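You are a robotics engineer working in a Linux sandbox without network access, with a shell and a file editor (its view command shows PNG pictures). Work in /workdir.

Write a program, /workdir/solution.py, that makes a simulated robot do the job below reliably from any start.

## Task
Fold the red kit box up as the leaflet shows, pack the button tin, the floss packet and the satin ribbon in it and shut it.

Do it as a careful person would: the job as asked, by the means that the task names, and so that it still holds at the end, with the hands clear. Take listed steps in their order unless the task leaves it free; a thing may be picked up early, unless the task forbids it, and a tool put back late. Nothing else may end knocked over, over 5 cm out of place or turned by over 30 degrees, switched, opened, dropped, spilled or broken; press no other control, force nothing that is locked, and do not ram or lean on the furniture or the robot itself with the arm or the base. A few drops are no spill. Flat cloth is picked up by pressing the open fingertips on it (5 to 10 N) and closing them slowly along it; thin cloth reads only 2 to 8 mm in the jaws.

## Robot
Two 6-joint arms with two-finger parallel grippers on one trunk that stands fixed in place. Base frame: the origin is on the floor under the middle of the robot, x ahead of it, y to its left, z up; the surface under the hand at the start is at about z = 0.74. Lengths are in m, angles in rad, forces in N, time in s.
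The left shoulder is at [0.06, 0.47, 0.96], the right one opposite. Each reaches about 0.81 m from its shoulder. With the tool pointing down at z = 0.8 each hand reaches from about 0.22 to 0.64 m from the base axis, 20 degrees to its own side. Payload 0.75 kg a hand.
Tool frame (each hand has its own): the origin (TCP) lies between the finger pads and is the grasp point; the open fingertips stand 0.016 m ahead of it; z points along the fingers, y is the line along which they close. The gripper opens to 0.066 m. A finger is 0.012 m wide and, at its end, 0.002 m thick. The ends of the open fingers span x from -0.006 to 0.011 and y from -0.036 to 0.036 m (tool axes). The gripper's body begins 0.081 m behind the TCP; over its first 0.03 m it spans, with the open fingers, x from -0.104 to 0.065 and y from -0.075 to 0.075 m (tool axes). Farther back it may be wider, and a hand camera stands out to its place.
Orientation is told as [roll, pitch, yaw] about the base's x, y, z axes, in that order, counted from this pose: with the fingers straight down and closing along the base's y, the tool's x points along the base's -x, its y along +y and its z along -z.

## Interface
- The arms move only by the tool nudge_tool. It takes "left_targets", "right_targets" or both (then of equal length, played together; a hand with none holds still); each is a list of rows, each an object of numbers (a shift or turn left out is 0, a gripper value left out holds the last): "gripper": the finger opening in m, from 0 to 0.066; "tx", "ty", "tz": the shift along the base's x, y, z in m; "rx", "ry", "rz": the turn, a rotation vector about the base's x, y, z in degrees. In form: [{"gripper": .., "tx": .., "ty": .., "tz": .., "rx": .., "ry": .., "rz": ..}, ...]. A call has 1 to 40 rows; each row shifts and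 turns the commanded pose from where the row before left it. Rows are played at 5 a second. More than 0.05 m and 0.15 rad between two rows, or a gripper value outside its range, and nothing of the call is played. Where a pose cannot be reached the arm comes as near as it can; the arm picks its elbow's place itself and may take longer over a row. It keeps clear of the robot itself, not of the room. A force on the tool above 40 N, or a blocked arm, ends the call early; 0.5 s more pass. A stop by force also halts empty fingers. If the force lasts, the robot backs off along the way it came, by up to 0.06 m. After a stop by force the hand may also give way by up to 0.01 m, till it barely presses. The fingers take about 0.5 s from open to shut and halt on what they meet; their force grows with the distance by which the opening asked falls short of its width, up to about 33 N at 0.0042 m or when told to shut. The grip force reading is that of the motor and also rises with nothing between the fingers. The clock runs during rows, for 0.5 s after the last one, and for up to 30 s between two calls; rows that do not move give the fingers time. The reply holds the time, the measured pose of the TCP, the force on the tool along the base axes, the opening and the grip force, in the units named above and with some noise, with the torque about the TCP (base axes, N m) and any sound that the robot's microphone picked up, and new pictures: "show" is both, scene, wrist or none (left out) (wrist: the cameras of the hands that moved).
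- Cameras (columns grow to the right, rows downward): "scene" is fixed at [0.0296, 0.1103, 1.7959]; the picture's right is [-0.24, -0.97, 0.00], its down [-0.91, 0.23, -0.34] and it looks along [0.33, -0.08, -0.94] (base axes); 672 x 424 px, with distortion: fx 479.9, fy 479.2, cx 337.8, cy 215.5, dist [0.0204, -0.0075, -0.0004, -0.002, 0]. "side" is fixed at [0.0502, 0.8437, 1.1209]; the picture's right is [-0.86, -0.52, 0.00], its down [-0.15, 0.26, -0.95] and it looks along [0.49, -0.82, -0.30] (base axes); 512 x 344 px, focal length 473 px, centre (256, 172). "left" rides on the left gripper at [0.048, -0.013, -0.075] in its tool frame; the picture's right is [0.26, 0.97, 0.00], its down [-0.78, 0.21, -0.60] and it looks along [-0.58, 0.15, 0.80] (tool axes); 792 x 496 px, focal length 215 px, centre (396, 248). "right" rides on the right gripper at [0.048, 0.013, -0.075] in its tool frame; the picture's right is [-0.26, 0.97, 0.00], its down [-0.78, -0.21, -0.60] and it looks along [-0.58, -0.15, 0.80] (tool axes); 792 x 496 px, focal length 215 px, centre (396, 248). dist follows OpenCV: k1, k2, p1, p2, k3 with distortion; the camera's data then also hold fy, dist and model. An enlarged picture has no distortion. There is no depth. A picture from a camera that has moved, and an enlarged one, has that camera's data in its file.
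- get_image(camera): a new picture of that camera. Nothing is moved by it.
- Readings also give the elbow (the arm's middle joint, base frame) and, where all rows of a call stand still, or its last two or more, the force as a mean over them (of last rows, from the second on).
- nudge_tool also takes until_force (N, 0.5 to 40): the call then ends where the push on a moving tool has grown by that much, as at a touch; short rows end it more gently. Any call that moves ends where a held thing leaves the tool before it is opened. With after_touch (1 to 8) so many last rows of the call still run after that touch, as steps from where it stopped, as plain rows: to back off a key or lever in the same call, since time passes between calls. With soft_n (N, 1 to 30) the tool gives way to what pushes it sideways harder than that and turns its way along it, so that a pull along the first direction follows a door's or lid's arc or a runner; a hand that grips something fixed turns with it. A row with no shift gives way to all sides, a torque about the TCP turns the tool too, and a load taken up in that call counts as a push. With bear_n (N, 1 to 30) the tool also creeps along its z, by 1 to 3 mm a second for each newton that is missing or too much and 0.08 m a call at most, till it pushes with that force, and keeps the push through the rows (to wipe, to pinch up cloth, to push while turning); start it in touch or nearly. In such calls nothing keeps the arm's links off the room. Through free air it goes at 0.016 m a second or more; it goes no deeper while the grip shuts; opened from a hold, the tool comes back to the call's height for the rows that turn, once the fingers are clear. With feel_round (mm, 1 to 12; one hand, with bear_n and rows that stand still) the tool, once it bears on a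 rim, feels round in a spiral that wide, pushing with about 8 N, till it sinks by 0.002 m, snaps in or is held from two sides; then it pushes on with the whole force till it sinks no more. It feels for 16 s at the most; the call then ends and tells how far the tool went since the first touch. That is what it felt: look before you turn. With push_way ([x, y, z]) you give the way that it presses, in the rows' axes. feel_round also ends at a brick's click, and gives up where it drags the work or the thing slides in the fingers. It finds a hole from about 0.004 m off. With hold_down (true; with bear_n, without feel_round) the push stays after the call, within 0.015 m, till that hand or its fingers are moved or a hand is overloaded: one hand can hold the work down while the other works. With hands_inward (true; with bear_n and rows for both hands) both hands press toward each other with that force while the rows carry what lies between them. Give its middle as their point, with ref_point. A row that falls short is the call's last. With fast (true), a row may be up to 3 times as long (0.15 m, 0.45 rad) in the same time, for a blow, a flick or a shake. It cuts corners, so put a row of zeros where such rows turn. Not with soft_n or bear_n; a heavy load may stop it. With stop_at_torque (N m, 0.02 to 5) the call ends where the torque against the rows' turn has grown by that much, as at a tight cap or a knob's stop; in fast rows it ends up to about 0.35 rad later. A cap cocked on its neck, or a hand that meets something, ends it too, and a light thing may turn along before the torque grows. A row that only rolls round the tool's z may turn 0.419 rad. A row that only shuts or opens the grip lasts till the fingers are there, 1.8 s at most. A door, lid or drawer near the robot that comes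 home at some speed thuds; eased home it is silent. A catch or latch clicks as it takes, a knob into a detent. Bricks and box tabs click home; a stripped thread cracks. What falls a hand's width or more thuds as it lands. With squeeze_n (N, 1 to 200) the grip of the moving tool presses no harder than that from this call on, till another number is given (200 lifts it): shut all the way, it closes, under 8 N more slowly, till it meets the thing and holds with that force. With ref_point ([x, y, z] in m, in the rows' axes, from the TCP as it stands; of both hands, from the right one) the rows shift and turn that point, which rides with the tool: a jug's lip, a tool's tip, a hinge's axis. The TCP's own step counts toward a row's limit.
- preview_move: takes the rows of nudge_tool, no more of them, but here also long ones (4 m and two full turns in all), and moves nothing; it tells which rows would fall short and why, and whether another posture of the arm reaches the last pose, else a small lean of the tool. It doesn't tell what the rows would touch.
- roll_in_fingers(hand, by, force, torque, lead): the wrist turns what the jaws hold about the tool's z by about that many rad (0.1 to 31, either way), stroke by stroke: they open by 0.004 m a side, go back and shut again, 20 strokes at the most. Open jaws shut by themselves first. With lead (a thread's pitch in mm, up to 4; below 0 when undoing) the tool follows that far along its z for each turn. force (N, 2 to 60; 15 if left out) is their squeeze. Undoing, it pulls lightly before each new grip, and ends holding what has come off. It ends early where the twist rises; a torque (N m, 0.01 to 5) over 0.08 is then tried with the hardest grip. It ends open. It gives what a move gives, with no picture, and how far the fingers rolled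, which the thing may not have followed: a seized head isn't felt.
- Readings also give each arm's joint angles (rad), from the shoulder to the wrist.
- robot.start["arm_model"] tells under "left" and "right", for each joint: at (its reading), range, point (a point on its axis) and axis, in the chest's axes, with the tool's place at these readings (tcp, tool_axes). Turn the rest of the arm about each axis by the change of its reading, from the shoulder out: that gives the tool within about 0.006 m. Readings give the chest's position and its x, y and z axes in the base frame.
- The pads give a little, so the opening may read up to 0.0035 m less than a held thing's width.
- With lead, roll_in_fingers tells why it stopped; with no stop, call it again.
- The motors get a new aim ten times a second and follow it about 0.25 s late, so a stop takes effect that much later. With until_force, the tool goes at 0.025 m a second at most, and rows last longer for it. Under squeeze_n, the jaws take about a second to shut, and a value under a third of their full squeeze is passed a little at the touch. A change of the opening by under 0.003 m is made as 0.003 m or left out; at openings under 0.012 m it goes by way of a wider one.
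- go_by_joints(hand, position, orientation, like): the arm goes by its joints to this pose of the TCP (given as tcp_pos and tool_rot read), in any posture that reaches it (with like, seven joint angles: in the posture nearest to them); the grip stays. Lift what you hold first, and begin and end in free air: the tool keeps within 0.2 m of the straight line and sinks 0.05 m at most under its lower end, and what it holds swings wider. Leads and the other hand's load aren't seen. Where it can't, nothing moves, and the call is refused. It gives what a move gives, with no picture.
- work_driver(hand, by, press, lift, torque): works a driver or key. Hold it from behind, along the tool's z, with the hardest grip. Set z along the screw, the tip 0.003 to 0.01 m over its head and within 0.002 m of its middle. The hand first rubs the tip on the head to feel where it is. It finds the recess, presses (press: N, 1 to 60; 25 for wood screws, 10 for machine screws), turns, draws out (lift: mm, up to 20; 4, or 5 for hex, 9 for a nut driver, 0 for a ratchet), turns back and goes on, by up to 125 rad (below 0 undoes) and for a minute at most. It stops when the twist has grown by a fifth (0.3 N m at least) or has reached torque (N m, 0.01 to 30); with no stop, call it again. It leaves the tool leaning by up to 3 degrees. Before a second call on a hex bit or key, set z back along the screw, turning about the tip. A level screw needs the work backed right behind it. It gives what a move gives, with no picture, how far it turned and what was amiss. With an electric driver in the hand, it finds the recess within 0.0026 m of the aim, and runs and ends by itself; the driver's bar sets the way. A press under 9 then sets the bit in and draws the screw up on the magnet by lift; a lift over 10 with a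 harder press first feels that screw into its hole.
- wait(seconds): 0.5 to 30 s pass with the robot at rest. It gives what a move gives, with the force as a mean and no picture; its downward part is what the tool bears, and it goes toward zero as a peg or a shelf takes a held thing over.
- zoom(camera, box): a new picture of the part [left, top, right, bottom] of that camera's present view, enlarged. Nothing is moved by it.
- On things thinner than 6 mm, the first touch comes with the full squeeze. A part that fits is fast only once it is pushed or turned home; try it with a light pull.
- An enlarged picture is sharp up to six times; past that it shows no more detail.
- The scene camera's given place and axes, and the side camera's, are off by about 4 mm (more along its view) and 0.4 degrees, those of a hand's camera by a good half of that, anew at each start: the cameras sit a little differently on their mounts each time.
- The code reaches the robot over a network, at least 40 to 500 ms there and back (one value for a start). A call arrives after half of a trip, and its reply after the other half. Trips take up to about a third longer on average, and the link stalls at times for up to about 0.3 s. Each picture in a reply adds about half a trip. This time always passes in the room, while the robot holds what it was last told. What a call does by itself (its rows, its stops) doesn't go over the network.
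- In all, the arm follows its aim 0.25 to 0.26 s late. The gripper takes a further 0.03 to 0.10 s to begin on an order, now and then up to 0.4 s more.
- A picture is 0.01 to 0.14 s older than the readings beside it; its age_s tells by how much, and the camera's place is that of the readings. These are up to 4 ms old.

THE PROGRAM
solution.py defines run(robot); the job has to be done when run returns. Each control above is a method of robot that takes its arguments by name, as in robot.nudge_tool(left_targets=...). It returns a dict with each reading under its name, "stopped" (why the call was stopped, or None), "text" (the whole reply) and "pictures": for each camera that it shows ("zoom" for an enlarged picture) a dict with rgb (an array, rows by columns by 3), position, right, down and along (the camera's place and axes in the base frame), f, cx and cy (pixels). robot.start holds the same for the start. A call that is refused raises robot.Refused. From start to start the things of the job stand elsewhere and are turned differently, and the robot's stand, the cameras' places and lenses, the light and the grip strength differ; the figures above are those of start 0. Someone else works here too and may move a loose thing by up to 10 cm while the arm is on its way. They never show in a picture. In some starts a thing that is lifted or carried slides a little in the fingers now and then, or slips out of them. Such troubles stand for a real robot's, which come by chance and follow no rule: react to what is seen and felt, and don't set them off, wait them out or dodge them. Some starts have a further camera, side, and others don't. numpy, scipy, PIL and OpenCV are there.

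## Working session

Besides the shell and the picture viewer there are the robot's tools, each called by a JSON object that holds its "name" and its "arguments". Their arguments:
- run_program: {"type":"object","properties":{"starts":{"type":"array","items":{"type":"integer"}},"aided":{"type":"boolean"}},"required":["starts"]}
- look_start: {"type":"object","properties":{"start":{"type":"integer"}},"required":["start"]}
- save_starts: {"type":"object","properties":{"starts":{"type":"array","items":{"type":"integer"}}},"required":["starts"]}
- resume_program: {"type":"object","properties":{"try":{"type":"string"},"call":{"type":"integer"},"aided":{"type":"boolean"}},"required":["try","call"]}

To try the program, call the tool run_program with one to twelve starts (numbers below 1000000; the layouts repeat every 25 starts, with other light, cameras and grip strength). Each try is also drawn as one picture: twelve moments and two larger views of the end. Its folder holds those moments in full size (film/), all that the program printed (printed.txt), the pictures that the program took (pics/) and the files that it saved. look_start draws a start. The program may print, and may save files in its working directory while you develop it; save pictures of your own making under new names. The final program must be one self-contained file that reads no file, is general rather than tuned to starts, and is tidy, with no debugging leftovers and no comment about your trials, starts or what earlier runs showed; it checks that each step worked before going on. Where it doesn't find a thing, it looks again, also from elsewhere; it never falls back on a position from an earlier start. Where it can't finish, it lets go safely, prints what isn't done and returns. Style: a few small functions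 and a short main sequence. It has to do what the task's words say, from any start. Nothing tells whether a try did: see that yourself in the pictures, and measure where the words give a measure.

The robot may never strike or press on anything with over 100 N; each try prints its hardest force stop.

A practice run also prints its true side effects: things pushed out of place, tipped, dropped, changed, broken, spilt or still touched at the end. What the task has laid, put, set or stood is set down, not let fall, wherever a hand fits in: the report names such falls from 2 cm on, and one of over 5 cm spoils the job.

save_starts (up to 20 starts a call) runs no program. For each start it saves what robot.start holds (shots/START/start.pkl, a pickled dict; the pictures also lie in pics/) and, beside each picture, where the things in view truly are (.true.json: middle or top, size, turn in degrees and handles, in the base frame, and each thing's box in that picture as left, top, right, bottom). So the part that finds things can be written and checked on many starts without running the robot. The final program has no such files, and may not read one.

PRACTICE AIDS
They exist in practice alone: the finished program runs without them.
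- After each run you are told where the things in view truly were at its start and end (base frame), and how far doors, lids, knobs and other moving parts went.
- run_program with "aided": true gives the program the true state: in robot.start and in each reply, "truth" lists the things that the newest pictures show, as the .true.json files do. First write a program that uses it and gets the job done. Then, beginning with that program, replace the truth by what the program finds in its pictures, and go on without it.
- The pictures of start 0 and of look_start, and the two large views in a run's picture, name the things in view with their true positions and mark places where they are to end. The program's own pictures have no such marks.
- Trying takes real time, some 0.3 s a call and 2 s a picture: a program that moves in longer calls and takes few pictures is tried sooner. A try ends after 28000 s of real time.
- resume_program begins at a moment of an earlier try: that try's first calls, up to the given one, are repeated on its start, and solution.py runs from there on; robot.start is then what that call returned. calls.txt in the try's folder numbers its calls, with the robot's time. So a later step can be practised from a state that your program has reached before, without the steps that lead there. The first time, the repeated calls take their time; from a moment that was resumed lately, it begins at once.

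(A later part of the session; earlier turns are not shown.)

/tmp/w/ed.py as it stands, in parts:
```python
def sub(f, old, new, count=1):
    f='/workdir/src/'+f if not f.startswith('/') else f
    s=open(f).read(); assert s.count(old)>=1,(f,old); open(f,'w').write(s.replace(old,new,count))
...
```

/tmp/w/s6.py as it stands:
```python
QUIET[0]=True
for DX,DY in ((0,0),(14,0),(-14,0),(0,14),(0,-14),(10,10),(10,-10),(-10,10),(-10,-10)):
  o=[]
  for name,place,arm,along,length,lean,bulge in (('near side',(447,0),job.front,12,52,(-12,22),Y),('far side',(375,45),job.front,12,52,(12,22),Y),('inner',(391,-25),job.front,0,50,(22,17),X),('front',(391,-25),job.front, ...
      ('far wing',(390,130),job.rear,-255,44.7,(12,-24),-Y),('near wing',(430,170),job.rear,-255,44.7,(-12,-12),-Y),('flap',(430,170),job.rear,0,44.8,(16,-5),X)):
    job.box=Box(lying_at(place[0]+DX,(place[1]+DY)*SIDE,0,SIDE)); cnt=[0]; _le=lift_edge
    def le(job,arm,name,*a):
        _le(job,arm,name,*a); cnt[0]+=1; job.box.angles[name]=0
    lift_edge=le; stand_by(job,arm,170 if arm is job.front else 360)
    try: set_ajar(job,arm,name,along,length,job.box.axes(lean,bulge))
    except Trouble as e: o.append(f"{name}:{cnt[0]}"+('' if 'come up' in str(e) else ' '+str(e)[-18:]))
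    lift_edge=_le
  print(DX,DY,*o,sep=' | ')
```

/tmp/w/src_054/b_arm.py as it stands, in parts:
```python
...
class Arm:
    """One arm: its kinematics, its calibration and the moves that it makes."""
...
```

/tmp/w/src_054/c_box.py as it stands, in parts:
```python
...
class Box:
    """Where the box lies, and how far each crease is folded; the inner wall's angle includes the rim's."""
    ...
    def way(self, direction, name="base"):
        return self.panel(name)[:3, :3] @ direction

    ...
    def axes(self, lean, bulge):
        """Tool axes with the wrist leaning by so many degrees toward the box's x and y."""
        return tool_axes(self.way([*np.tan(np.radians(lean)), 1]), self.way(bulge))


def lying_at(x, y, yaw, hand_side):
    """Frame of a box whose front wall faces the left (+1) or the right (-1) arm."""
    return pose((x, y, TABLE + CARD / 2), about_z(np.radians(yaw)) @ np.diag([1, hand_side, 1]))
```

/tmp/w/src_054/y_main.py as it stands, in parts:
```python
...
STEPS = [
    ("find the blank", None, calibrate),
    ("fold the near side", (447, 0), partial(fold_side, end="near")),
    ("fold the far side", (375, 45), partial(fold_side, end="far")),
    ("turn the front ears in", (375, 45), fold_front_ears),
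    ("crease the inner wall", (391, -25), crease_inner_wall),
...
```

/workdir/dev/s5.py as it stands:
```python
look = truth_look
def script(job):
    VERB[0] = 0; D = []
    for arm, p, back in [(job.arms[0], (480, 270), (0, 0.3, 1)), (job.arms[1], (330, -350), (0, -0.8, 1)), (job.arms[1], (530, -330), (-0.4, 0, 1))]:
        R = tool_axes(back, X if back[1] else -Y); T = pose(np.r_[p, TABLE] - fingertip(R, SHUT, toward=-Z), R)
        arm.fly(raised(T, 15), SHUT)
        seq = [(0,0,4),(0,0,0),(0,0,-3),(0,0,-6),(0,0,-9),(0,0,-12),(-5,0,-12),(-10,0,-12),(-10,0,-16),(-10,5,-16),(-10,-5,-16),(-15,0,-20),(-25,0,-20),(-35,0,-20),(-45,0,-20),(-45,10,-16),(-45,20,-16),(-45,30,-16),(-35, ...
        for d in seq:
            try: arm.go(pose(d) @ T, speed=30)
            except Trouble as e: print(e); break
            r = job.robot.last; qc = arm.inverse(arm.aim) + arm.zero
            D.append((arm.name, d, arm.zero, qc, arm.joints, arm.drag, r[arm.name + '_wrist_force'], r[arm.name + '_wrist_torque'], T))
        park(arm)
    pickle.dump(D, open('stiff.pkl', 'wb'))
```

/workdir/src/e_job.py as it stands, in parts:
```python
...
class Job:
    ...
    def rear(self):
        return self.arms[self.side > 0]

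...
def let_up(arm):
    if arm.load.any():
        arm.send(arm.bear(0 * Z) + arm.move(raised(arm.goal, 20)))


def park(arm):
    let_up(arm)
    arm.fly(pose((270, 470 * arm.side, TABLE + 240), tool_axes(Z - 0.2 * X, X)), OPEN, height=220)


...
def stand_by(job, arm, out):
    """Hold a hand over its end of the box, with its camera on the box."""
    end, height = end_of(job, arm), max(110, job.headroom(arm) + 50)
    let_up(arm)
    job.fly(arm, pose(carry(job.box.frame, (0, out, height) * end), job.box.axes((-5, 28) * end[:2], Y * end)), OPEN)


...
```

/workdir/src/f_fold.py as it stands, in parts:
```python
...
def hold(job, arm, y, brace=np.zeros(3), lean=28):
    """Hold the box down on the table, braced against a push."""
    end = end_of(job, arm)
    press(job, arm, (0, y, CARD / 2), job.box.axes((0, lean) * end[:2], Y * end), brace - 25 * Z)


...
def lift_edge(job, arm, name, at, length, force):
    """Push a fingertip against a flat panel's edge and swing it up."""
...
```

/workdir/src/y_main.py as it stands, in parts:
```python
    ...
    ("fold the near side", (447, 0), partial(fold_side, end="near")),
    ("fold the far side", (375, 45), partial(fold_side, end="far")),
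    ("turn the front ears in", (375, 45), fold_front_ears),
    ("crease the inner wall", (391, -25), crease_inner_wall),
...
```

```bash
cd /workdir; cat dev/check.py; cat /tmp/w/s5.py; cat /tmp/w/flt.py; python3 dev/check.py 1 /tmp/w/s6.py; python3 dev/check.py -1 /tmp/w/s6.py
```

```text
"""offline kinematic + clearance check: python3 check.py side script"""
import sys,glob,pickle,inspect
from scipy.spatial import cKDTree
for f in sorted(glob.glob('/workdir/src/[a-y]_*.py')): exec(compile(open(f).read(),f,'exec'))
np.set_printoptions(precision=2, suppress=True, linewidth=200)
def boxpts(x,y,z,st=7):
    g=[np.linspace(a,b,2+int(abs(b-a)/st)) for a,b in (x,y,z)]; P=np.stack(np.meshgrid(*g),-1).reshape(-1,3)
    m=np.zeros(len(P),bool)
    for k,(a,b) in enumerate((x,y,z)): m|=(P[:,k]==a)|(P[:,k]==b)
    return P[m]
def finger(w,s):
    P=[]
    for d in np.r_[0:30:3,30:92:6]:
        k=min(d,65); P.append(boxpts((-3.5-.404*k,7.5+.25*k),(w/2-.35+.105*min(d,50),w/2+1.15+.445*min(d,58)),(16-d,16-d),5)*[1,s,1])
    return np.concatenate(P)
def body(side): return np.concatenate([boxpts((-18,18),(-75,75),(-100,-75)),boxpts((36,62),(-13*side-12,-13*side+12),(-88,-62)),boxpts((-115,-60),(-25,25),(-140,-85)),boxpts((-60,-18),(-20,20),(-110,-90)),boxpts((-25,25),(-40,40),(-225,-100),10)])
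BODY={s:body(s) for s in (1,-1)}; FING={}
def cloud(arm,q,w):
    T=arm.forward(q); w=round(w)
    if w not in FING: FING[w]=np.r_[finger(w,1),finger(w,-1)]
    wr=T[:3,3]-T[:3,2]*200; F=about_z(q[0])@about_y(q[1]+q[2])
    fore=boxpts((-25,25),(-35,35),(-300,0),14)@F.T+wr
    return carry(T,FING[w]),np.r_[carry(T,BODY[arm.side]),fore]
def panelpts(box):
    r,c=np.nonzero(BLANK[::8,::8]>=0); n=BLANK[::8,::8][r,c]; P=np.c_[c*4-400,r*4-400,0*r]; F=panel_frames(box)[n]
    return np.einsum('nij,nj->ni',F[:,:3,:3],P)+F[:,:3,3],n
NAMES=list(PANELS); CLOCK=[0]
_rows=Arm.rows
_step=Arm.step
def rows(self,path,speeds,seconds=0):
    self.log=getattr(self,'log',[])+list(path[::3])+[path[-1]]; return _rows(self,path,speeds,seconds)
def step(self,q):
    if inspect.stack(0)[1].function not in ('<genexpr>','bear'): self.log=getattr(self,'log',[])+[q]
    return _step(self,q)
Arm.step=step
def play(plans,**o):
    for a,r in plans.items(): send(a,r)
def send(self,rows,**o):
    CLOCK[0]+=len(rows)*.2+.9; self.joints=self.planned
    w0=self.opening
    for r in rows:
        if 'gripper' in r: self.opening=max(1000*r['gripper'],HELD[0] if len(rows)==2 else 0)
    log=getattr(self,'log',[]); self.log=[]
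    if not log or QUIET[0]: return
    other=[a for a in JOB.arms if a is not self][0]; tree=cKDTree(np.concatenate(cloud(other,other.planned,other.opening)))
    bp,bn=panelpts(JOB.box); up=bp[:,2]>TABLE+5; bp,bn=np.r_[bp[up],[[0,0,0]]],np.r_[bn[up],0]; bt=cKDTree(bp)
    m=dict(table=999,hand=999,leaf=999,slab=999); hitb=(999,''); hitf=(999,'')
    for k,q in enumerate(log):
        f,b=cloud(self,q,self.opening if k>len(log)/4 else w0); a=np.r_[f,b]
        m['table']=min(m['table'],b[:,2].min()-TABLE); m['hand']=min(m['hand'],tree.query(a[::2],distance_upper_bound=120)[0].min())
        l=a[(a[:,2]<TABLE+270)&(a[:,1]>-200)&(a[:,1]<450)]
        if len(l): m['leaf']=min(m['leaf'],(605+0.36*(l[:,2]-TABLE)-l[:,0]).min())
        m['slab']=min(m['slab'],np.hypot(np.maximum(a[:,0]-175,0),np.maximum(a[:,2]-835,0)).min())
        d,i=bt.query(b,distance_upper_bound=60); j=d.argmin()
        if d[j]<hitb[0]: hitb=(d[j],NAMES[bn[i[j]]])
        d,i=bt.query(f,distance_upper_bound=60); j=d.argmin()
        if d[j]<hitf[0]: hitf=(d[j],NAMES[bn[i[j]]])
    Q=np.array(log); st=[s.function for s in inspect.stack()[1:5] if s.function not in ('<module>','main','play')]
    print(f"{'<'.join(st)[:38]:38s} {'F' if self is JOB.front else 'L'} n{len(rows):2d} q2<{Q[:,1].max():.2f} q4 {abs(Q[:,3]).max():.1f} q5 {Q[:,4].min():.2f}..{Q[:,4].max():.2f} q6 {abs(Q[:,5]).max():.1f} |",' '.join(f'{k} {v:.0f}' for k,v in m.items() if v<60),'|',*(f'{t} {h[1]} {h[0]:.0f}' for t,h in (('body',hitb),('fing',hitf)) if h[0]<25))
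Arm.rows=rows; Arm.send=send; QUIET=[False]; HELD=[1.0]
class R:
    start=pickle.load(open('/workdir/shots/0/start.pkl','rb'))
    def wait(seconds): CLOCK[0]+=seconds
JOB=job=Job(R); SIDE=int(sys.argv[1]); job.box=Box(lying_at(440,40*SIDE,0,SIDE))
def look(*a,**k): pass
exec(open(sys.argv[2]).read()); print('clock',round(CLOCK[0]))
# offline walk through the whole sequence with perfect looks
REST={'near side':86,'far side':86,'near front ear':75,'far front ear':75,'inner':78,'near back ear':95,'far back ear':95,'near wing':92,'far wing':92,'flap':66,'front':47}
class V: pass
job.view=lambda arm: V; job.scene=lambda: V
job.items={'button tin':np.array([358,318,24.]),'floss packet':np.array([500,450,-29.]),'satin ribbon':np.array([770,-321,0.])}
TRUE=job.items
def find_item(v,name,e=None,h=None): return job.items[name].copy() if h is None else None
def contents_show(job): return False
job.obstacles=MAP[(MAP[...,0]>610)&(abs(MAP[...,1]-100)<200)]
def bare_table(v): return (abs(MAP[...,1])<520)&(MAP[...,0]>250)
_sd=set_down
def set_down(job,arm,name,place,floor): job.items[name]=np.array(place,float); _sd(job,arm,name,place,floor)
_g=grasp
def grasp(job,arm,name):
    HELD[0]=ITEMS[name][1]; r=_g(job,arm,name); HELD[0]=1; return r
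n=[0]
def lid_gap(job):
    stand_by(job,job.front,170); n[0]+=1; return [40,6,0][n[0]-1]
job.arms[0].clicks=2
QUIET[0]=True; DX,DY=map(float,sys.argv[3:5])
for a in job.arms: park(a)
QUIET[0]=False
for title,place,step in STEPS[1:]:
    print('==',title)
    if place:
        QUIET[0]=True; bring(job,place[0]+DX,place[1]+DY); QUIET[0]=False
    try: step(job)
    except Trouble as e: print("FAIL",e)
let_go(job)
import sys,re
for l in open(sys.argv[1]):
    l=l.rstrip()
    if l.startswith('=='): print(l); continue
    p=l.split('|')
    if len(p)<3: print(l); continue
    m=dict(re.findall(r'(\w+) (-?\d+)',p[1])); b=re.search(r'body .*? (\d+)',p[2])
    if int(m.get('hand',99))<28 or int(m.get('table',99))<26 or int(m.get('leaf',99))<12 or int(m.get('slab',99))<15 or (b and int(b.group(1))<12) or (l.startswith('fly') and re.search(r'fing .* [0-6]$',p[2])): print(l[:44],'|',p[1],'|',p[2])
0 | 0 | near side:6 | far side:6 | inner:9 | front:9 | far wing:9 | near wing:6 | flap:9
14 | 0 | near side:6 | far side:0 h [515.  65. 775.] | inner:9 | front:9 | far wing:6 | near wing:6 | flap:9
-14 | 0 | near side:6 | far side:6 | inner:9 | front:9 | far wing:9 | near wing:6 | flap:9
0 | 14 | near side:6 | far side:6 | inner:9 | front:9 | far wing:6 | near wing:6 | flap:9
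0 | -14 | near side:6 | far side:6 | inner:9 | front:9 | far wing:9 | near wing:6 | flap:9
10 | 10 | near side:6 | far side:6 | inner:9 | front:9 | far wing:6 | near wing:6 | flap:9
10 | -10 | near side:6 | far side:0 h [511.  55. 786.] | inner:9 | front:9 | far wing:6 | near wing:6 | flap:9
-10 | 10 | near side:6 | far side:6 | inner:9 | front:9 | far wing:9 | near wing:6 | flap:9
-10 | -10 | near side:6 | far side:6 | inner:9 | front:9 | far wing:9 | near wing:6 | flap:9
clock 6515
0 | 0 | near side:6 | far side:6 | inner:9 | front:9 | far wing:9 | near wing:6 | flap:9
14 | 0 | near side:6 | far side:0 h [515. -65. 775.] | inner:9 | front:9 | far wing:6 | near wing:6 | flap:9
-14 | 0 | near side:6 | far side:6 | inner:9 | front:9 | far wing:9 | near wing:6 | flap:9
0 | 14 | near side:6 | far side:6 | inner:9 | front:9 | far wing:6 | near wing:6 | flap:9
0 | -14 | near side:6 | far side:6 | inner:9 | front:9 | far wing:9 | near wing:6 | flap:9
10 | 10 | near side:6 | far side:6 | inner:9 | front:9 | far wing:6 | near wing:6 | flap:9
10 | -10 | near side:6 | far side:0 h [511. -55. 786.] | inner:9 | front:9 | far wing:6 | near wing:6 | flap:9
-10 | 10 | near side:6 | far side:6 | inner:9 | front:9 | far wing:9 | near wing:6 | flap:9
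-10 | -10 | near side:6 | far side:6 | inner:9 | front:9 | far wing:9 | near wing:6 | flap:9
clock 6515
```

```bash
cd /workdir; cat dev/mk.py; cat /tmp/w/ed.py
```

```text
"""mk.py script.py [snapname try...]: build solution.py for a dev run"""
import sys,glob,pickle,base64
s=''.join(open(f).read() for f in sorted(glob.glob('/workdir/src/[a-y]_*.py')))+open('/workdir/dev/harness.py').read()
res=[]
for t in sys.argv[3:]:
    d=glob.glob(f'/workdir/runs/{t}*')[0]; snaps,_,calls=pickle.load(open(d+'/dev.pkl','rb')); n,blob=snaps[sys.argv[2]]
    q=[r['left_joint angles']+r['right_joint angles'] for k,_,_,r in calls if k<=n and 'left_joint angles' in r][-1]
    res.append((q,n,base64.b64encode(blob).decode())); print('resume',d.split('/')[-1],'call',n)
s+=f'RESUME = {res!r}\nFROM = {(sys.argv+[None])[2]!r}\n'+open(sys.argv[1]).read()
compile(s,'solution.py','exec'); open('/workdir/solution.py','w').write(s)
def sub(f, old, new, count=1):
    f='/workdir/src/'+f if not f.startswith('/') else f
    s=open(f).read(); assert s.count(old)>=1,(f,old); open(f,'w').write(s.replace(old,new,count))
def between(f, start, stop, new):
    f='/workdir/src/'+f if not f.startswith('/') else f
    s=open(f).read(); a=s.index(start); z=s.index(stop,a) if stop else len(s); open(f,'w').write(s[:a]+new+s[z:])
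A,B,C,D,E,F,G,H,M='a_geom.py b_arm.py c_box.py d_vision.py e_job.py f_fold.py g_pack.py h_shut.py y_main.py'.split()
```

```bash
cd /workdir; cat > /tmp/w/s7.py <<'EOF'
QUIET[0]=True
def ok_far(x,y,lean):
    job.box=Box(lying_at(x,y*SIDE,0,SIDE)); arm=job.front
    try:
        stand_by(job,arm,170)
        at=partial(at_edge,job,'far side',12,job.box.axes(lean,Y))
        lift_edge(job,arm,'far side',at,52,15); return True
    except Trouble as e: return False
def ok_hold(x,y):
    job.box=Box(lying_at(x,y*SIDE,0,SIDE))
    try:
        stand_by(job,job.rear,360); hold(job,job.rear,-38,job.box.way(5*X)); let_up(job.rear); hold(job,job.rear,-110); let_up(job.rear);return True
    except Trouble as e: job.rear.load=0*Z; return False
for lean in ((12,22),(12,28),(10,25),(8,22)):
  for y in (31,45,59,73,87):
    print(lean,y,max([x for x in range(360,440,3) if ok_far(x,y,lean)],default=0), ok_hold(389,y))
EOF
python3 dev/check.py 1 /tmp/w/s7.py; grep -h "slide\|bring" runs/056_start33/printed.txt | head; python3 dev/b.py 056 | sed 's/{END.*//' | head -60 | cut -c1-700
```

```text
(12, 22) 31 378 True
(12, 22) 45 387 True
(12, 22) 59 396 True
(12, 22) 73 405 True
(12, 22) 87 414 True
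(12, 28) 31 390 True
(12, 28) 45 399 True
(12, 28) 59 408 True
(12, 28) 73 417 True
(12, 28) 87 423 True
(10, 25) 31 393 True
(10, 25) 45 402 True
(10, 25) 59 411 True
(10, 25) 73 417 True
(10, 25) 87 426 True
(8, 22) 31 393 True
(8, 22) 45 402 True
(8, 22) 59 411 True
(8, 22) 73 420 True
(8, 22) 87 429 True
clock 6635
##### 056_start25
cal#27: (10, (1.5)) side 1 (402,38,-4.7)  | near#51: 7/9 87/87 | far#76: 7/8 84/83 | ears#96: -1/-1 73/74 -10/-9 75/74 | hem#152: 10/0 6/0 1/0 0/0 1/0 1/0 1/1 15/15 76/75 | front#169: 20/20 45/48 | lock#202: clicks 87/90 | fear#213: 3/-1 99/97 | near_ear#233: -10/-9 99/98 | fwing#258: 11/10 92/91 | nwing#283: 12/14 97/96 | flap#300: -1/0 27/26 64/63 | back#331: 18/18 34/34 | tin#346: . . . . | floss#362: . . . . | ribbon#377: . . . . | shut#401: back 95/34 lid 82/92 | 
##### 056_start26
cal#27: (10, (1.7)) side 1 (457,36,6.4)  | near#93: . #36:packet-none-close_in . . . . . -2/0 1/0 1/0 1/0 4/3 35/35 90/87 | far#118: -2/0 8/9 84/84 | ears#144: -2/-1 75/76 -9/-9 69/69 73/73 | hem#204: 1/0 -1/0 -2/0 -1/0 -2/0 -1/0 -1/0 1/2 24/23 74/71 | front#221: 27/20 42/45(e4) | lock#275: {#234 !! stopped in row 2 (left hand): the held thing left the tool; the commanded pose is now the measured one roll_over<lock_fron} {Trouble: stopped in row 2 (left hand): the held thing left the tool; the commanded pose is now the measured one} {#243 F (397,-27,-0.3) ERR [-2.3 -8.4] 0.0} clicks 89/90 | fear#286: -2/-1 101/100 | near_ear#306: -11/-9 101/99 | fwing#331: 1/0 9/11 89/90 | nwing#356: 2/0 12/
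##### 056_start27
cal#27: (10, (1.3)) side 1 (363,86,-18.8)  | near#62: #31:packet-none-search . -1/0 4/4 35/35 89/88 | far#164: -1/0 -1/0 -1/0 -1/0 -1/0 -1/0 -1/0 -1/0 -1/0 -1/0 {Trouble: the far side doesn't come up} -1/0 -1/0 -1/0 -1/0 -1/0 -1/0 -1/0 -1/0 -1/0 -1/0 {Trouble: the far side doesn't come up} -1/0 -1/0 -1/0 -1/0 -1/0 -1/0 -1/0 -1/0 -1/0 -1/0 {Trouble: the far side doesn't come up} -1/0 7/8 84/84 | ears#184: -2/-1 74/75 -12/-11 74/73 | hem#214: 3/0 3/2 18/16 78/75 | front#231: 27/22 45/48(e5) | lock#264: clicks 88/90 | fear#275: -1/-1 99/98 | near_ear#295: -12/-11 99/98 | fwing#320: 1/0 9/9 90/91 | nwing#350: 1/0 3/3 31/32 95/94 | flap#372: 1/0 8/7 63/63 | back#403: 17/18 33/34 | tin#418: . . . 
##### 056_start29
cal#27: (9, (0.9)) side 1 (457,156,-20.4)  | near#74: . . . . -1/0 0/0 9/9 88/88 | far#168: 0/0 0/0 0/0 0/0 0/0 0/0 0/0 0/0 0/0 {Trouble: the far side doesn't come up} -0/0 -0/0 -0/0 -0/0 -0/0 -0/0 -0/0 -0/0 -0/0 -0/0 {Trouble: the far side doesn't come up} -0/0 -1/0 -1/0 -1/0 -1/0 -1/0 -1/0 -1/0 -1/0 -0/0 {Trouble: the far side doesn't come up} -0/0 8/8 86/84 | ears#188: -1/-1 74/74 -13/-12 75/74 | hem#233: 2/0 1/0 0/0 1/0 2/1 20/17 76/73 | front#250: 19/20(e4) 43/49(e6) | lock#283: clicks 89/90 | fear#294: -1/-1 99/99 | near_ear#314: -12/-12 100/99 | fwing#339: 9/11 91/91 | nwing#364: 12/14 96/95 | flap#381: 26/26 62/62 | back#412: 18/18 33/34 | tin#436: . . . . . . | floss#451: . . . . | 
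##### 056_start30
cal#27: (10, (1.0)) side -1 (453,90,4.3)  | near#80: . . . . 0/0 -0/0 -1/0 7/8 88/88 | far#111: 7/8 83/82 86/86 | ears#131: -1/-1 74/74 -11/-10 74/74 | hem#176: 2/0 1/0 1/0 1/0 2/1 26/23 79/75 | front#193: 25/19 45/46 | lock#226: clicks 89/90 | fear#237: -1/-1 100/99 | near_ear#257: -11/-10 99/98 | fwing#282: 9/10 92/92 | nwing#307: 1/0 10/10 95/94 | flap#329: -1/0 1/0 31/30 63/63 | back#360: 17/18 34/34 | tin#375: . . . . | floss#390: . . {#385 packet [370. 5. 83.] err [ 1.4 -7.2] true [368.9 11.9 806. ] 89.0 tilt 7 set_down} . | ribbon#405: . . . . | shut#429: back 75/34 lid 102/93 | 
##### 056_start31
cal#27: (10, (1.1)) side -1 (446,-68,4.5)  | near#69: . . . . 8/9 87/87 | far#94: 7/8 84/84 | ears#114: -2/-1 75/75 -9/-8 74/74 | hem#159: 3/0 1/0 1/0 1/0 2/1 24/22 77/74 | front#176: 19/20(e5) 43/50(e7) | lock#229: {#188 !! stopped in row 4 (right hand): the held thing left the tool; the commanded pose is now the measured one follow<roll_over<l} {Trouble: stopped in row 4 (right hand): the held thing left the tool; the commanded pose is now the measured one} {#197 F (396,35,1.5) ERR [0.7 8.4] -0.1} clicks 95/90 | fear#248: -1/-1 99/99 | near_ear#268: -5/-8 100/99 | fwing#293: 8/10 91/92 | nwing#318: 1/0 7/8 96/95 | flap#335: 26/25 63/62 | back#366: 17/18 33/34 | . . . . {Trouble: the left h
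##### 056_start32
cal#27: (10, (1.9)) side 1 (458,75,3.2)  | near#62: -2/0 -1/0(e3) -1/1(e3) -1/1(e3) 24/27(e3) 89/87 | far#87: -2/0 7/9 84/83 | ears#107: -2/-1 74/76 -10/-10 74/74 | hem#137: 4/0 2/1 24/22 77/74 | front#154: 23/20 45/49(e5) | lock#187: clicks 88/90 | fear#198: 0/-1(e3) 102/100 | near_ear#218: -10/-10 100/98 | fwing#243: 1/0(e3) 9/10(e3) 91/91(e3) | nwing#268: {#252 F (425,165,1.0) ERR [-2. -2.4] 0.4} 7/8(e3) 94/94(e4) | flap#285: 1/0(e4) 6/4(e3) 63/63(e4) | back#316: 0/0(e4) 17/18(e4) 34/34 | tin#332: . . . . | floss#347: . . . . | ribbon#363: . . . . | shut#387: back 99/34 lid 82/94 | 
##### 056_start33
cal#27: (10, (2.0)) side -1 (356,120,-39.4)  | near#93: . . . . -1/0 1/0 -1/0 -1/0 -0/0 15/15 88/88 | -0/0 -0/0 -0/0 -0/0 -0/0 -0/0 -0/0 -0/0 -0/0 {Trouble: the far side doesn't come up} 0/0 0/0 0/0 0/0 0/0 0/0 0/0 0/0 0/0 0/0 {Trouble: the far side doesn't come up} -0/0 -0/0 -0/0 -0/0 -0/0 -0/0 -0/0 -0/0 -0/0 -0/0 {Trouble: the far side doesn't come up} -0/0 -0/0 -0/0 -0/0 -0/0 -0/0 -0/0 -0/0 -0/0 -0/0 {Trouble: the far side doesn't come up} -0/0 -0/0 -0/0 -0/0 -0/0 -0/0 -0/0 -0/0 -0/0 -0/0 {Trouble: the far side doesn't come up} {GAVE UP far} 
##### 056_start34
cal#27: (10, (1.3)) side -1 (430,-54,11.1)  | near#69: . . . . -1/0 7/8 89/88 | far#94: 8/8 83/83 | ears#114: -1/-1 74/75 -14/-13 74/74 | hem#144: 2/0 3/2 20/17 78/75 | front#161: 22/19 43/48(e6) | lock#194: clicks 89/90 | fear#205: -1/-1 100/98 | near_ear#225: -13/-13 99/98 | fwing#250: 1/0 8/10 90/90 | nwing#275: 13/13 94/94 | flap#297: 0/-0 24/23 64/63 | back#328: 17/18 33/34 | tin#344: . . . . | floss#359: . . . . | ribbon#374: . . . . | shut#398: back 94/33 lid 84/92 | 
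##### 056_start7
cal#27: (10, (2.0)) side 1 (457,76,3.2)  | near#77: #31:ribbon-none-search #33:ribbon-none-search #36:ribbon-none-search #39:ribbon-none-search . -2/0 -1/0 8/10 88/87 | far#102: -2/0 8/9 85/84 | ears#122: -1/-1 74/75 -9/-9 74/74 | hem#167: 1/0 1/0 1/0 1/0 2/1 24/22 79/76 | front#184: 25/18 45/48(e4) | lock#217: clicks 89/90 | fear#228: -0/-1 100/99 | near_ear#248: -10/-9 99/98 | fwing#273: 0/0(e3) 9/10(e3) 95/95 | nwing#298: 12/12 95/95(e3) | flap#325: -0/0(e4) 2/-0 5/3 35/35(e3) 64/64(e3) | back#356: 0/0(e4) 18/19 34/34 | tin#372: . . . . | floss#387: . . . . | ribbon#403: . . . . | shut#427: back 94/34 lid 85/94 | 
```

```bash
cd /workdir; python3 - <<'EOF'
exec(open('/tmp/w/ed.py').read())
sub(M,'("fold the far side", (375, 45)','("fold the far side", (375, 62)')
sub(M,'("turn the front ears in", (375, 45)','("turn the front ears in", (375, 62)')
sub('/tmp/w/s6.py',"(375,45)","(375,62)")
EOF
python3 dev/check.py 1 /tmp/w/s6.py
for a in "1 0 0" "1 10 10" "1 10 -10" "1 -10 10" "-1 -10 -10" "-1 14 0"; do set -- $a; (python3 dev/check.py $1 /tmp/w/s5.py $2 $3 > "/tmp/w/o_$1_$2_$3.txt" 2>&1 &) ; done; sleep 100; for f in /tmp/w/o_*_*_*.txt; do echo $f; grep -c . $f; grep FAIL $f; done; python3 /tmp/w/flt.py /tmp/w/o_1_10_10.txt
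```

```text
0 | 0 | near side:6 | far side:6 | inner:9 | front:9 | far wing:9 | near wing:6 | flap:9
14 | 0 | near side:6 | far side:6 | inner:9 | front:9 | far wing:6 | near wing:6 | flap:9
-14 | 0 | near side:6 | far side:6 | inner:9 | front:9 | far wing:9 | near wing:6 | flap:9
0 | 14 | near side:6 | far side:6 | inner:9 | front:9 | far wing:6 | near wing:6 | flap:9
0 | -14 | near side:6 | far side:6 | inner:9 | front:9 | far wing:9 | near wing:6 | flap:9
10 | 10 | near side:6 | far side:6 | inner:9 | front:9 | far wing:6 | near wing:6 | flap:9
10 | -10 | near side:6 | far side:6 | inner:9 | front:9 | far wing:6 | near wing:6 | flap:9
-10 | 10 | near side:6 | far side:6 | inner:9 | front:9 | far wing:9 | near wing:6 | flap:9
-10 | -10 | near side:6 | far side:6 | inner:9 | front:9 | far wing:9 | near wing:6 | flap:9
clock 6679
/tmp/w/o_-1_-10_-10.txt
232
/tmp/w/o_-1_14_0.txt
232
/tmp/w/o_1_-10_10.txt
232
/tmp/w/o_1_0_0.txt
232
/tmp/w/o_1_10_-10.txt
223
FAIL the left hand can't reach [475. -27. 758.]
/tmp/w/o_1_10_10.txt
232
== fold the near side
go<push<crease<fold_flap               F n16 |  table 52 hand 18  |  fing near side 1
go<crease<fold_flap<fold_side          F n10 |  hand 18  |  fing near side 25
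== fold the far side
go<push<crease<fold_flap               F n16 |  table 52 hand 18 leaf 48  |  fing far side 1
go<crease<fold_flap<fold_side          F n10 |  hand 18  |  fing far side 25
== turn the front ears in
fly<fly<stand_by<survey                F n24 |    |  fing far front ear 3
fly<fly<stand_by<survey                F n17 |    |  fing near front ear 3
== crease the inner wall
go<push<crease<crease_inner_wall       F n13 |  table 27 hand 27  |  fing inner 1
go<crease<crease_inner_wall            F n 8 |  table 48 hand 27  |  fing inner 16
== crease the front wall
fly<fly<stand_by<survey                F n20 |    |  fing inner 2
== lock the front wall
fly<fly<raise_front_wall<roll_over     F n26 |  hand 56  |  fing inner 1
seat_tabs<lock_front_wall              L n19 |  hand 23  |  fing near front ear 9
let_up<seat_tabs<lock_front_wall       L n 8 |  hand 23  |  fing inner 12
go<seat_tabs<lock_front_wall           L n14 |  hand 25  |  fing inner 21
== turn the far back ear in
== turn the near back ear in
== fold the far wing
== fold the near wing
go<push<crease<fold_flap               L n14 |  hand 26  |  fing near wing 1
go<crease<fold_flap<fold_wing          L n 9 |  hand 26  |  fing near wing 22
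== fold the lid's flap
fly<fly<push<crease                    L n 9 |  leaf 48  |  fing flap 1
== fold the back wall
go<raise_back_wall<fold_back_wall      L n30 |  table 28  |  body flap 1 fing flap 0
go<fold_back_wall                      L n24 |  table 31  |  body flap 1 fing flap 0
== pack the button tin
== pack the floss packet
== pack the satin ribbon
go<grasp<grasp<pull_in                 L n 7 |  table 16  | 
go<pull_in<relocate<pack               L n 3 |  table 16  | 
go<release<pull_in<relocate            L n 7 |  table 22  | 
go<grasp<grasp<pull_in                 L n 7 |  table 21  | 
go<pull_in<relocate<pack               L n 4 |  table 21  | 
== shut the box
go<raise_back_wall<bring_lid_over<shut L n27 |  table 30  |  body lid 1 fing flap 0
go<bring_lid_over<shut                 L n 4 |  table 48  |  body lid 0 fing lid 17
follow<bring_lid_over<shut             L n 5 |  table 14  |  body lid 0 fing lid 1
follow<lower_lid<bring_lid_over<shut   L n31 |  table 14  |  fing back 0
fly<fly<bring_lid_over<shut            L n22 |  table 14  | 
follow<lower_lid<bring_lid_over<shut   L n33 |  table 14  |  fing back 0
fly<fly<press<shut                     F n 9 |    |  body flap 8 fing flap 1
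press<shut                             F n 7 |    |  body flap 1 fing flap 1
let_up<stand_by<lid_gap<shut           F n 8 |    |  body flap 2 fing flap 2
fly<fly<stand_by<lid_gap               F n 8 |    |  body flap 19 fing flap 0
clock 1150
```

```bash
cd /workdir; grep -B8 FAIL /tmp/w/o_1_10_-10.txt | cut -c1-150;  grep -B40 FAIL /tmp/w/o_1_10_-10.txt | grep ==
```

```text
lift_edge<set_ajar<push<crease         L n18 q2<0.96 q4 0.5 q5 1.07..1.15 q6 1.9 | table 49 leaf 35 |
lift_edge<set_ajar<push<crease         L n19 q2<0.96 q4 0.5 q5 1.08..1.17 q6 1.9 | table 50 hand 58 leaf 34 |
fly<fly<push<crease                    L n 9 q2<0.95 q4 0.5 q5 1.11..1.28 q6 1.9 | table 47 leaf 36 | fing far wing 16
go<push<crease<fold_flap               L n14 q2<0.94 q4 0.6 q5 0.89..1.09 q6 1.8 | table 46 hand 36 leaf 43 | fing far wing 1
go<crease<fold_flap<fold_wing          L n 9 q2<0.79 q4 0.6 q5 0.89..1.05 q6 1.8 | hand 36 | fing far wing 21
fly<fly<stand_by<survey                L n10 q2<0.77 q4 0.7 q5 0.66..1.12 q6 1.9 | hand 47 | fing far wing 18
== fold the near wing
fly<fly<press<fold_wing                F n15 q2<1.16 q4 0.7 q5 0.80..1.21 q6 2.3 |  |
FAIL the left hand can't reach [475. -27. 758.]
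== turn the far back ear in
== turn the near back ear in
== fold the far wing
== fold the near wing
```

```bash
cd /workdir; cat > /tmp/w/s8.py <<'EOF'
import copy
src=open('/tmp/w/s5.py').read()
exec(src[:src.index('QUIET[0]=True')])
QUIET[0]=True
Arm.step=_step; Arm.rows=_rows
for a in job.arms: park(a)
for title,place,step in STEPS[1:]:
    if not place: break
    job.box.frame=lying_at(place[0],place[1]*SIDE,0,SIDE)
    for a in job.arms: a.load=0*Z
    stand_by(job,job.rear,360); stand_by(job,job.front,170)
    keep=(dict(job.box.angles),[dict(a.__dict__) for a in job.arms])
    def trial(DX,DY):
        job.box=Box(lying_at(place[0]+DX,(place[1]+DY)*SIDE,0,SIDE),keep[0])
        for a,d in zip(job.arms,keep[1]): a.__dict__.update(d)
        try:
            stand_by(job,job.rear,360); stand_by(job,job.front,170); step(job); return '.'
        except Trouble as e: return 'F' if (('left' in str(e))==(SIDE>0)) else 'L'
    print(title,place,'  rows DX -20..30, cols DY -20..20:',' '.join(''.join(trial(DX,DY) for DY in (-20,-10,0,10,20)) for DX in (-20,0,10,20,30)),flush=True)
    trial(0,0)
EOF
time python3 dev/check.py 1 /tmp/w/s8.py
python3 - <<'EOF'
import re,glob
for f in sorted(glob.glob('/workdir/runs/056_*/printed.txt'))[:1]:
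    print(open(f).read()[:2500])
EOF
```

```text
fold the near side (447, 0)   rows DX -20..30, cols DY -20..20: ..... ..... ..... ..... .....
fold the far side (375, 62)   rows DX -20..30, cols DY -20..20: ..... ..... ..... FF... FFF..
turn the front ears in (375, 62)   rows DX -20..30, cols DY -20..20: ..... ..... ..... ..... .....
crease the inner wall (391, -25)   rows DX -20..30, cols DY -20..20: ..... ..... ..... ..... .....
crease the front wall (391, -25)   rows DX -20..30, cols DY -20..20: ..... ..... ..... ..... .....
lock the front wall (391, -25)   rows DX -20..30, cols DY -20..20: ..... ..... F.... F.... FF...
turn the far back ear in (391, -25)   rows DX -20..30, cols DY -20..20: ..... ..... ..... ..... ...LL
turn the near back ear in (420, 0)   rows DX -20..30, cols DY -20..20: ..... ..... ..... ..... .....
fold the far wing (390, 130)   rows DX -20..30, cols DY -20..20: ..... ..... ..... ..... .....
fold the near wing (430, 170)   rows DX -20..30, cols DY -20..20: ..... F.... FF... FFF.. FFFF.
fold the lid's flap (430, 170)   rows DX -20..30, cols DY -20..20: ..... ..... ..... ..... .....
fold the back wall (392, 0)   rows DX -20..30, cols DY -20..20: ..... ..... ..... ..... .....
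clock 15268
  cal (10, np.float64(1.5)) side 1 (402,38,-4.7) G [-3.1  2.6]
== cal #27 t=65
  #35 F (453,2,-0.7)   
  #40 F ns 0/0    
  #45 F ns 7/9    
  #51 F ns 87/87    
== near #51 t=133
  #60 F (380,47,-1.1)   
  #65 F fs -0/0    
  #70 F fs 7/8    
  #76 F fs 84/83    
== far #76 t=206
  #82 F ffe -1/-1    
  #88 F ffe 73/74    
  #90 F nfe -10/-9    
  #96 F nfe 75/74    
== ears #96 t=280
  #105 F (394,-25,-0.8)   
  #110 F inner 10/0    
  #116 F inner 6/0    
  #121 F inner 1/0    
  #126 F inner 0/0    
  #131 F inner 1/0    
  #136 F inner 1/0    
  #141 F inner 1/1    
  #146 F inner 15/15    
  #152 F inner 76/75    
== hem #152 t=457
  #158 F front -0/0    
  #163 F front 20/20    
  #169 F front 45/48    
== front #169 t=510
  #192 !!  click, click grip<seat_tabs<lock_front_wall
  #202 F front 87/90    
== lock #202 t=602
  #207 L fbe 3/-1    
  #213 L fbe 99/97    
== fear #213 t=640
  #222 F (428,6,-1.0)   
  #227 L nbe -10/-9    
  #233 L nbe 99/98    
== near_ear #233 t=696
  #242 F (394,125,-0.8)   
  #247 L fw 0/0    
  #252 L fw 11/10    
  #258 L fw 92/91    
== fwing #258 t=768
  #267 F (430,165,0.3)   
  #272 L nw 0/0    
  #277 L nw 12/14    
  #283 L nw 97/96    
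== nwing #283 t=839
  #289 L flap -1/0    
  #294 L flap 27/26    
  #300 L flap 64/63    
== flap #300 t=889
  #309 F (402,6,-0.2)   
  #314 L back 0/0    
  #323 L back 18/18    
  #330 L back 34/34    
== back #331 t=993
  #334 tin [352. 319.  26.] err [-2.3 -1.6]  close_in
  #336 tin [352. 319.  25.] err [-2.6 -1.8]  close_in
  #340 F (403,6,0.3)   
  #341 tin [433.  41. -89.]  true [432.9  38.7 822. ] 90.0 tilt 1 set_down
  #346 tin [429.  39. -89.]   set_down
== tin #346 t=1025
  #349 packet [538. 389.  47.]   close_in
  #351 packet [538. 389.  47.]   close_in
  #356 F (403,5,-0.0)   
  #357 packet [372.  30.  89.]  true [372.9  29.5 819. ] -90.0 tilt 1 set_down
  #362 packet [374.  27. -89.]   set_down
== floss #362 t=1056
  #365 ribbon [ 415. -462.    0.] err [2.7 1.9]  close_in
  #367 ribbon [ 415. -462.    0.] err [2.7 1.9]  close_in
  #371 L (403,6,0.2)   
  #372 ribbon [418. -35.   0.]  true [418.1 -36.4 818. ] 84.0 tilt 1 set_down
  #377 ribbon [420. -38.   0.] err [2.9 0.9]  set_down
== ribbon #377 t=1089
  #383 F (403,4,0.3)   
  #400 F back 95/34 lid 82/92 flap 90/88 (405,2,0.5) ERR [  0.2 -11.6] 0.0  
== shut #401 t=1176
END (405,4,0.1) front=90 rim=91 inner=179 back=34 lid=92 flap=88 fs=89 ffe=90 fbe=97 fw=91 ns=89 nfe=90 nbe=97 nw=96 t=1193






















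real	0m42.635s
user	0m42.252s
sys	0m0.060s
```

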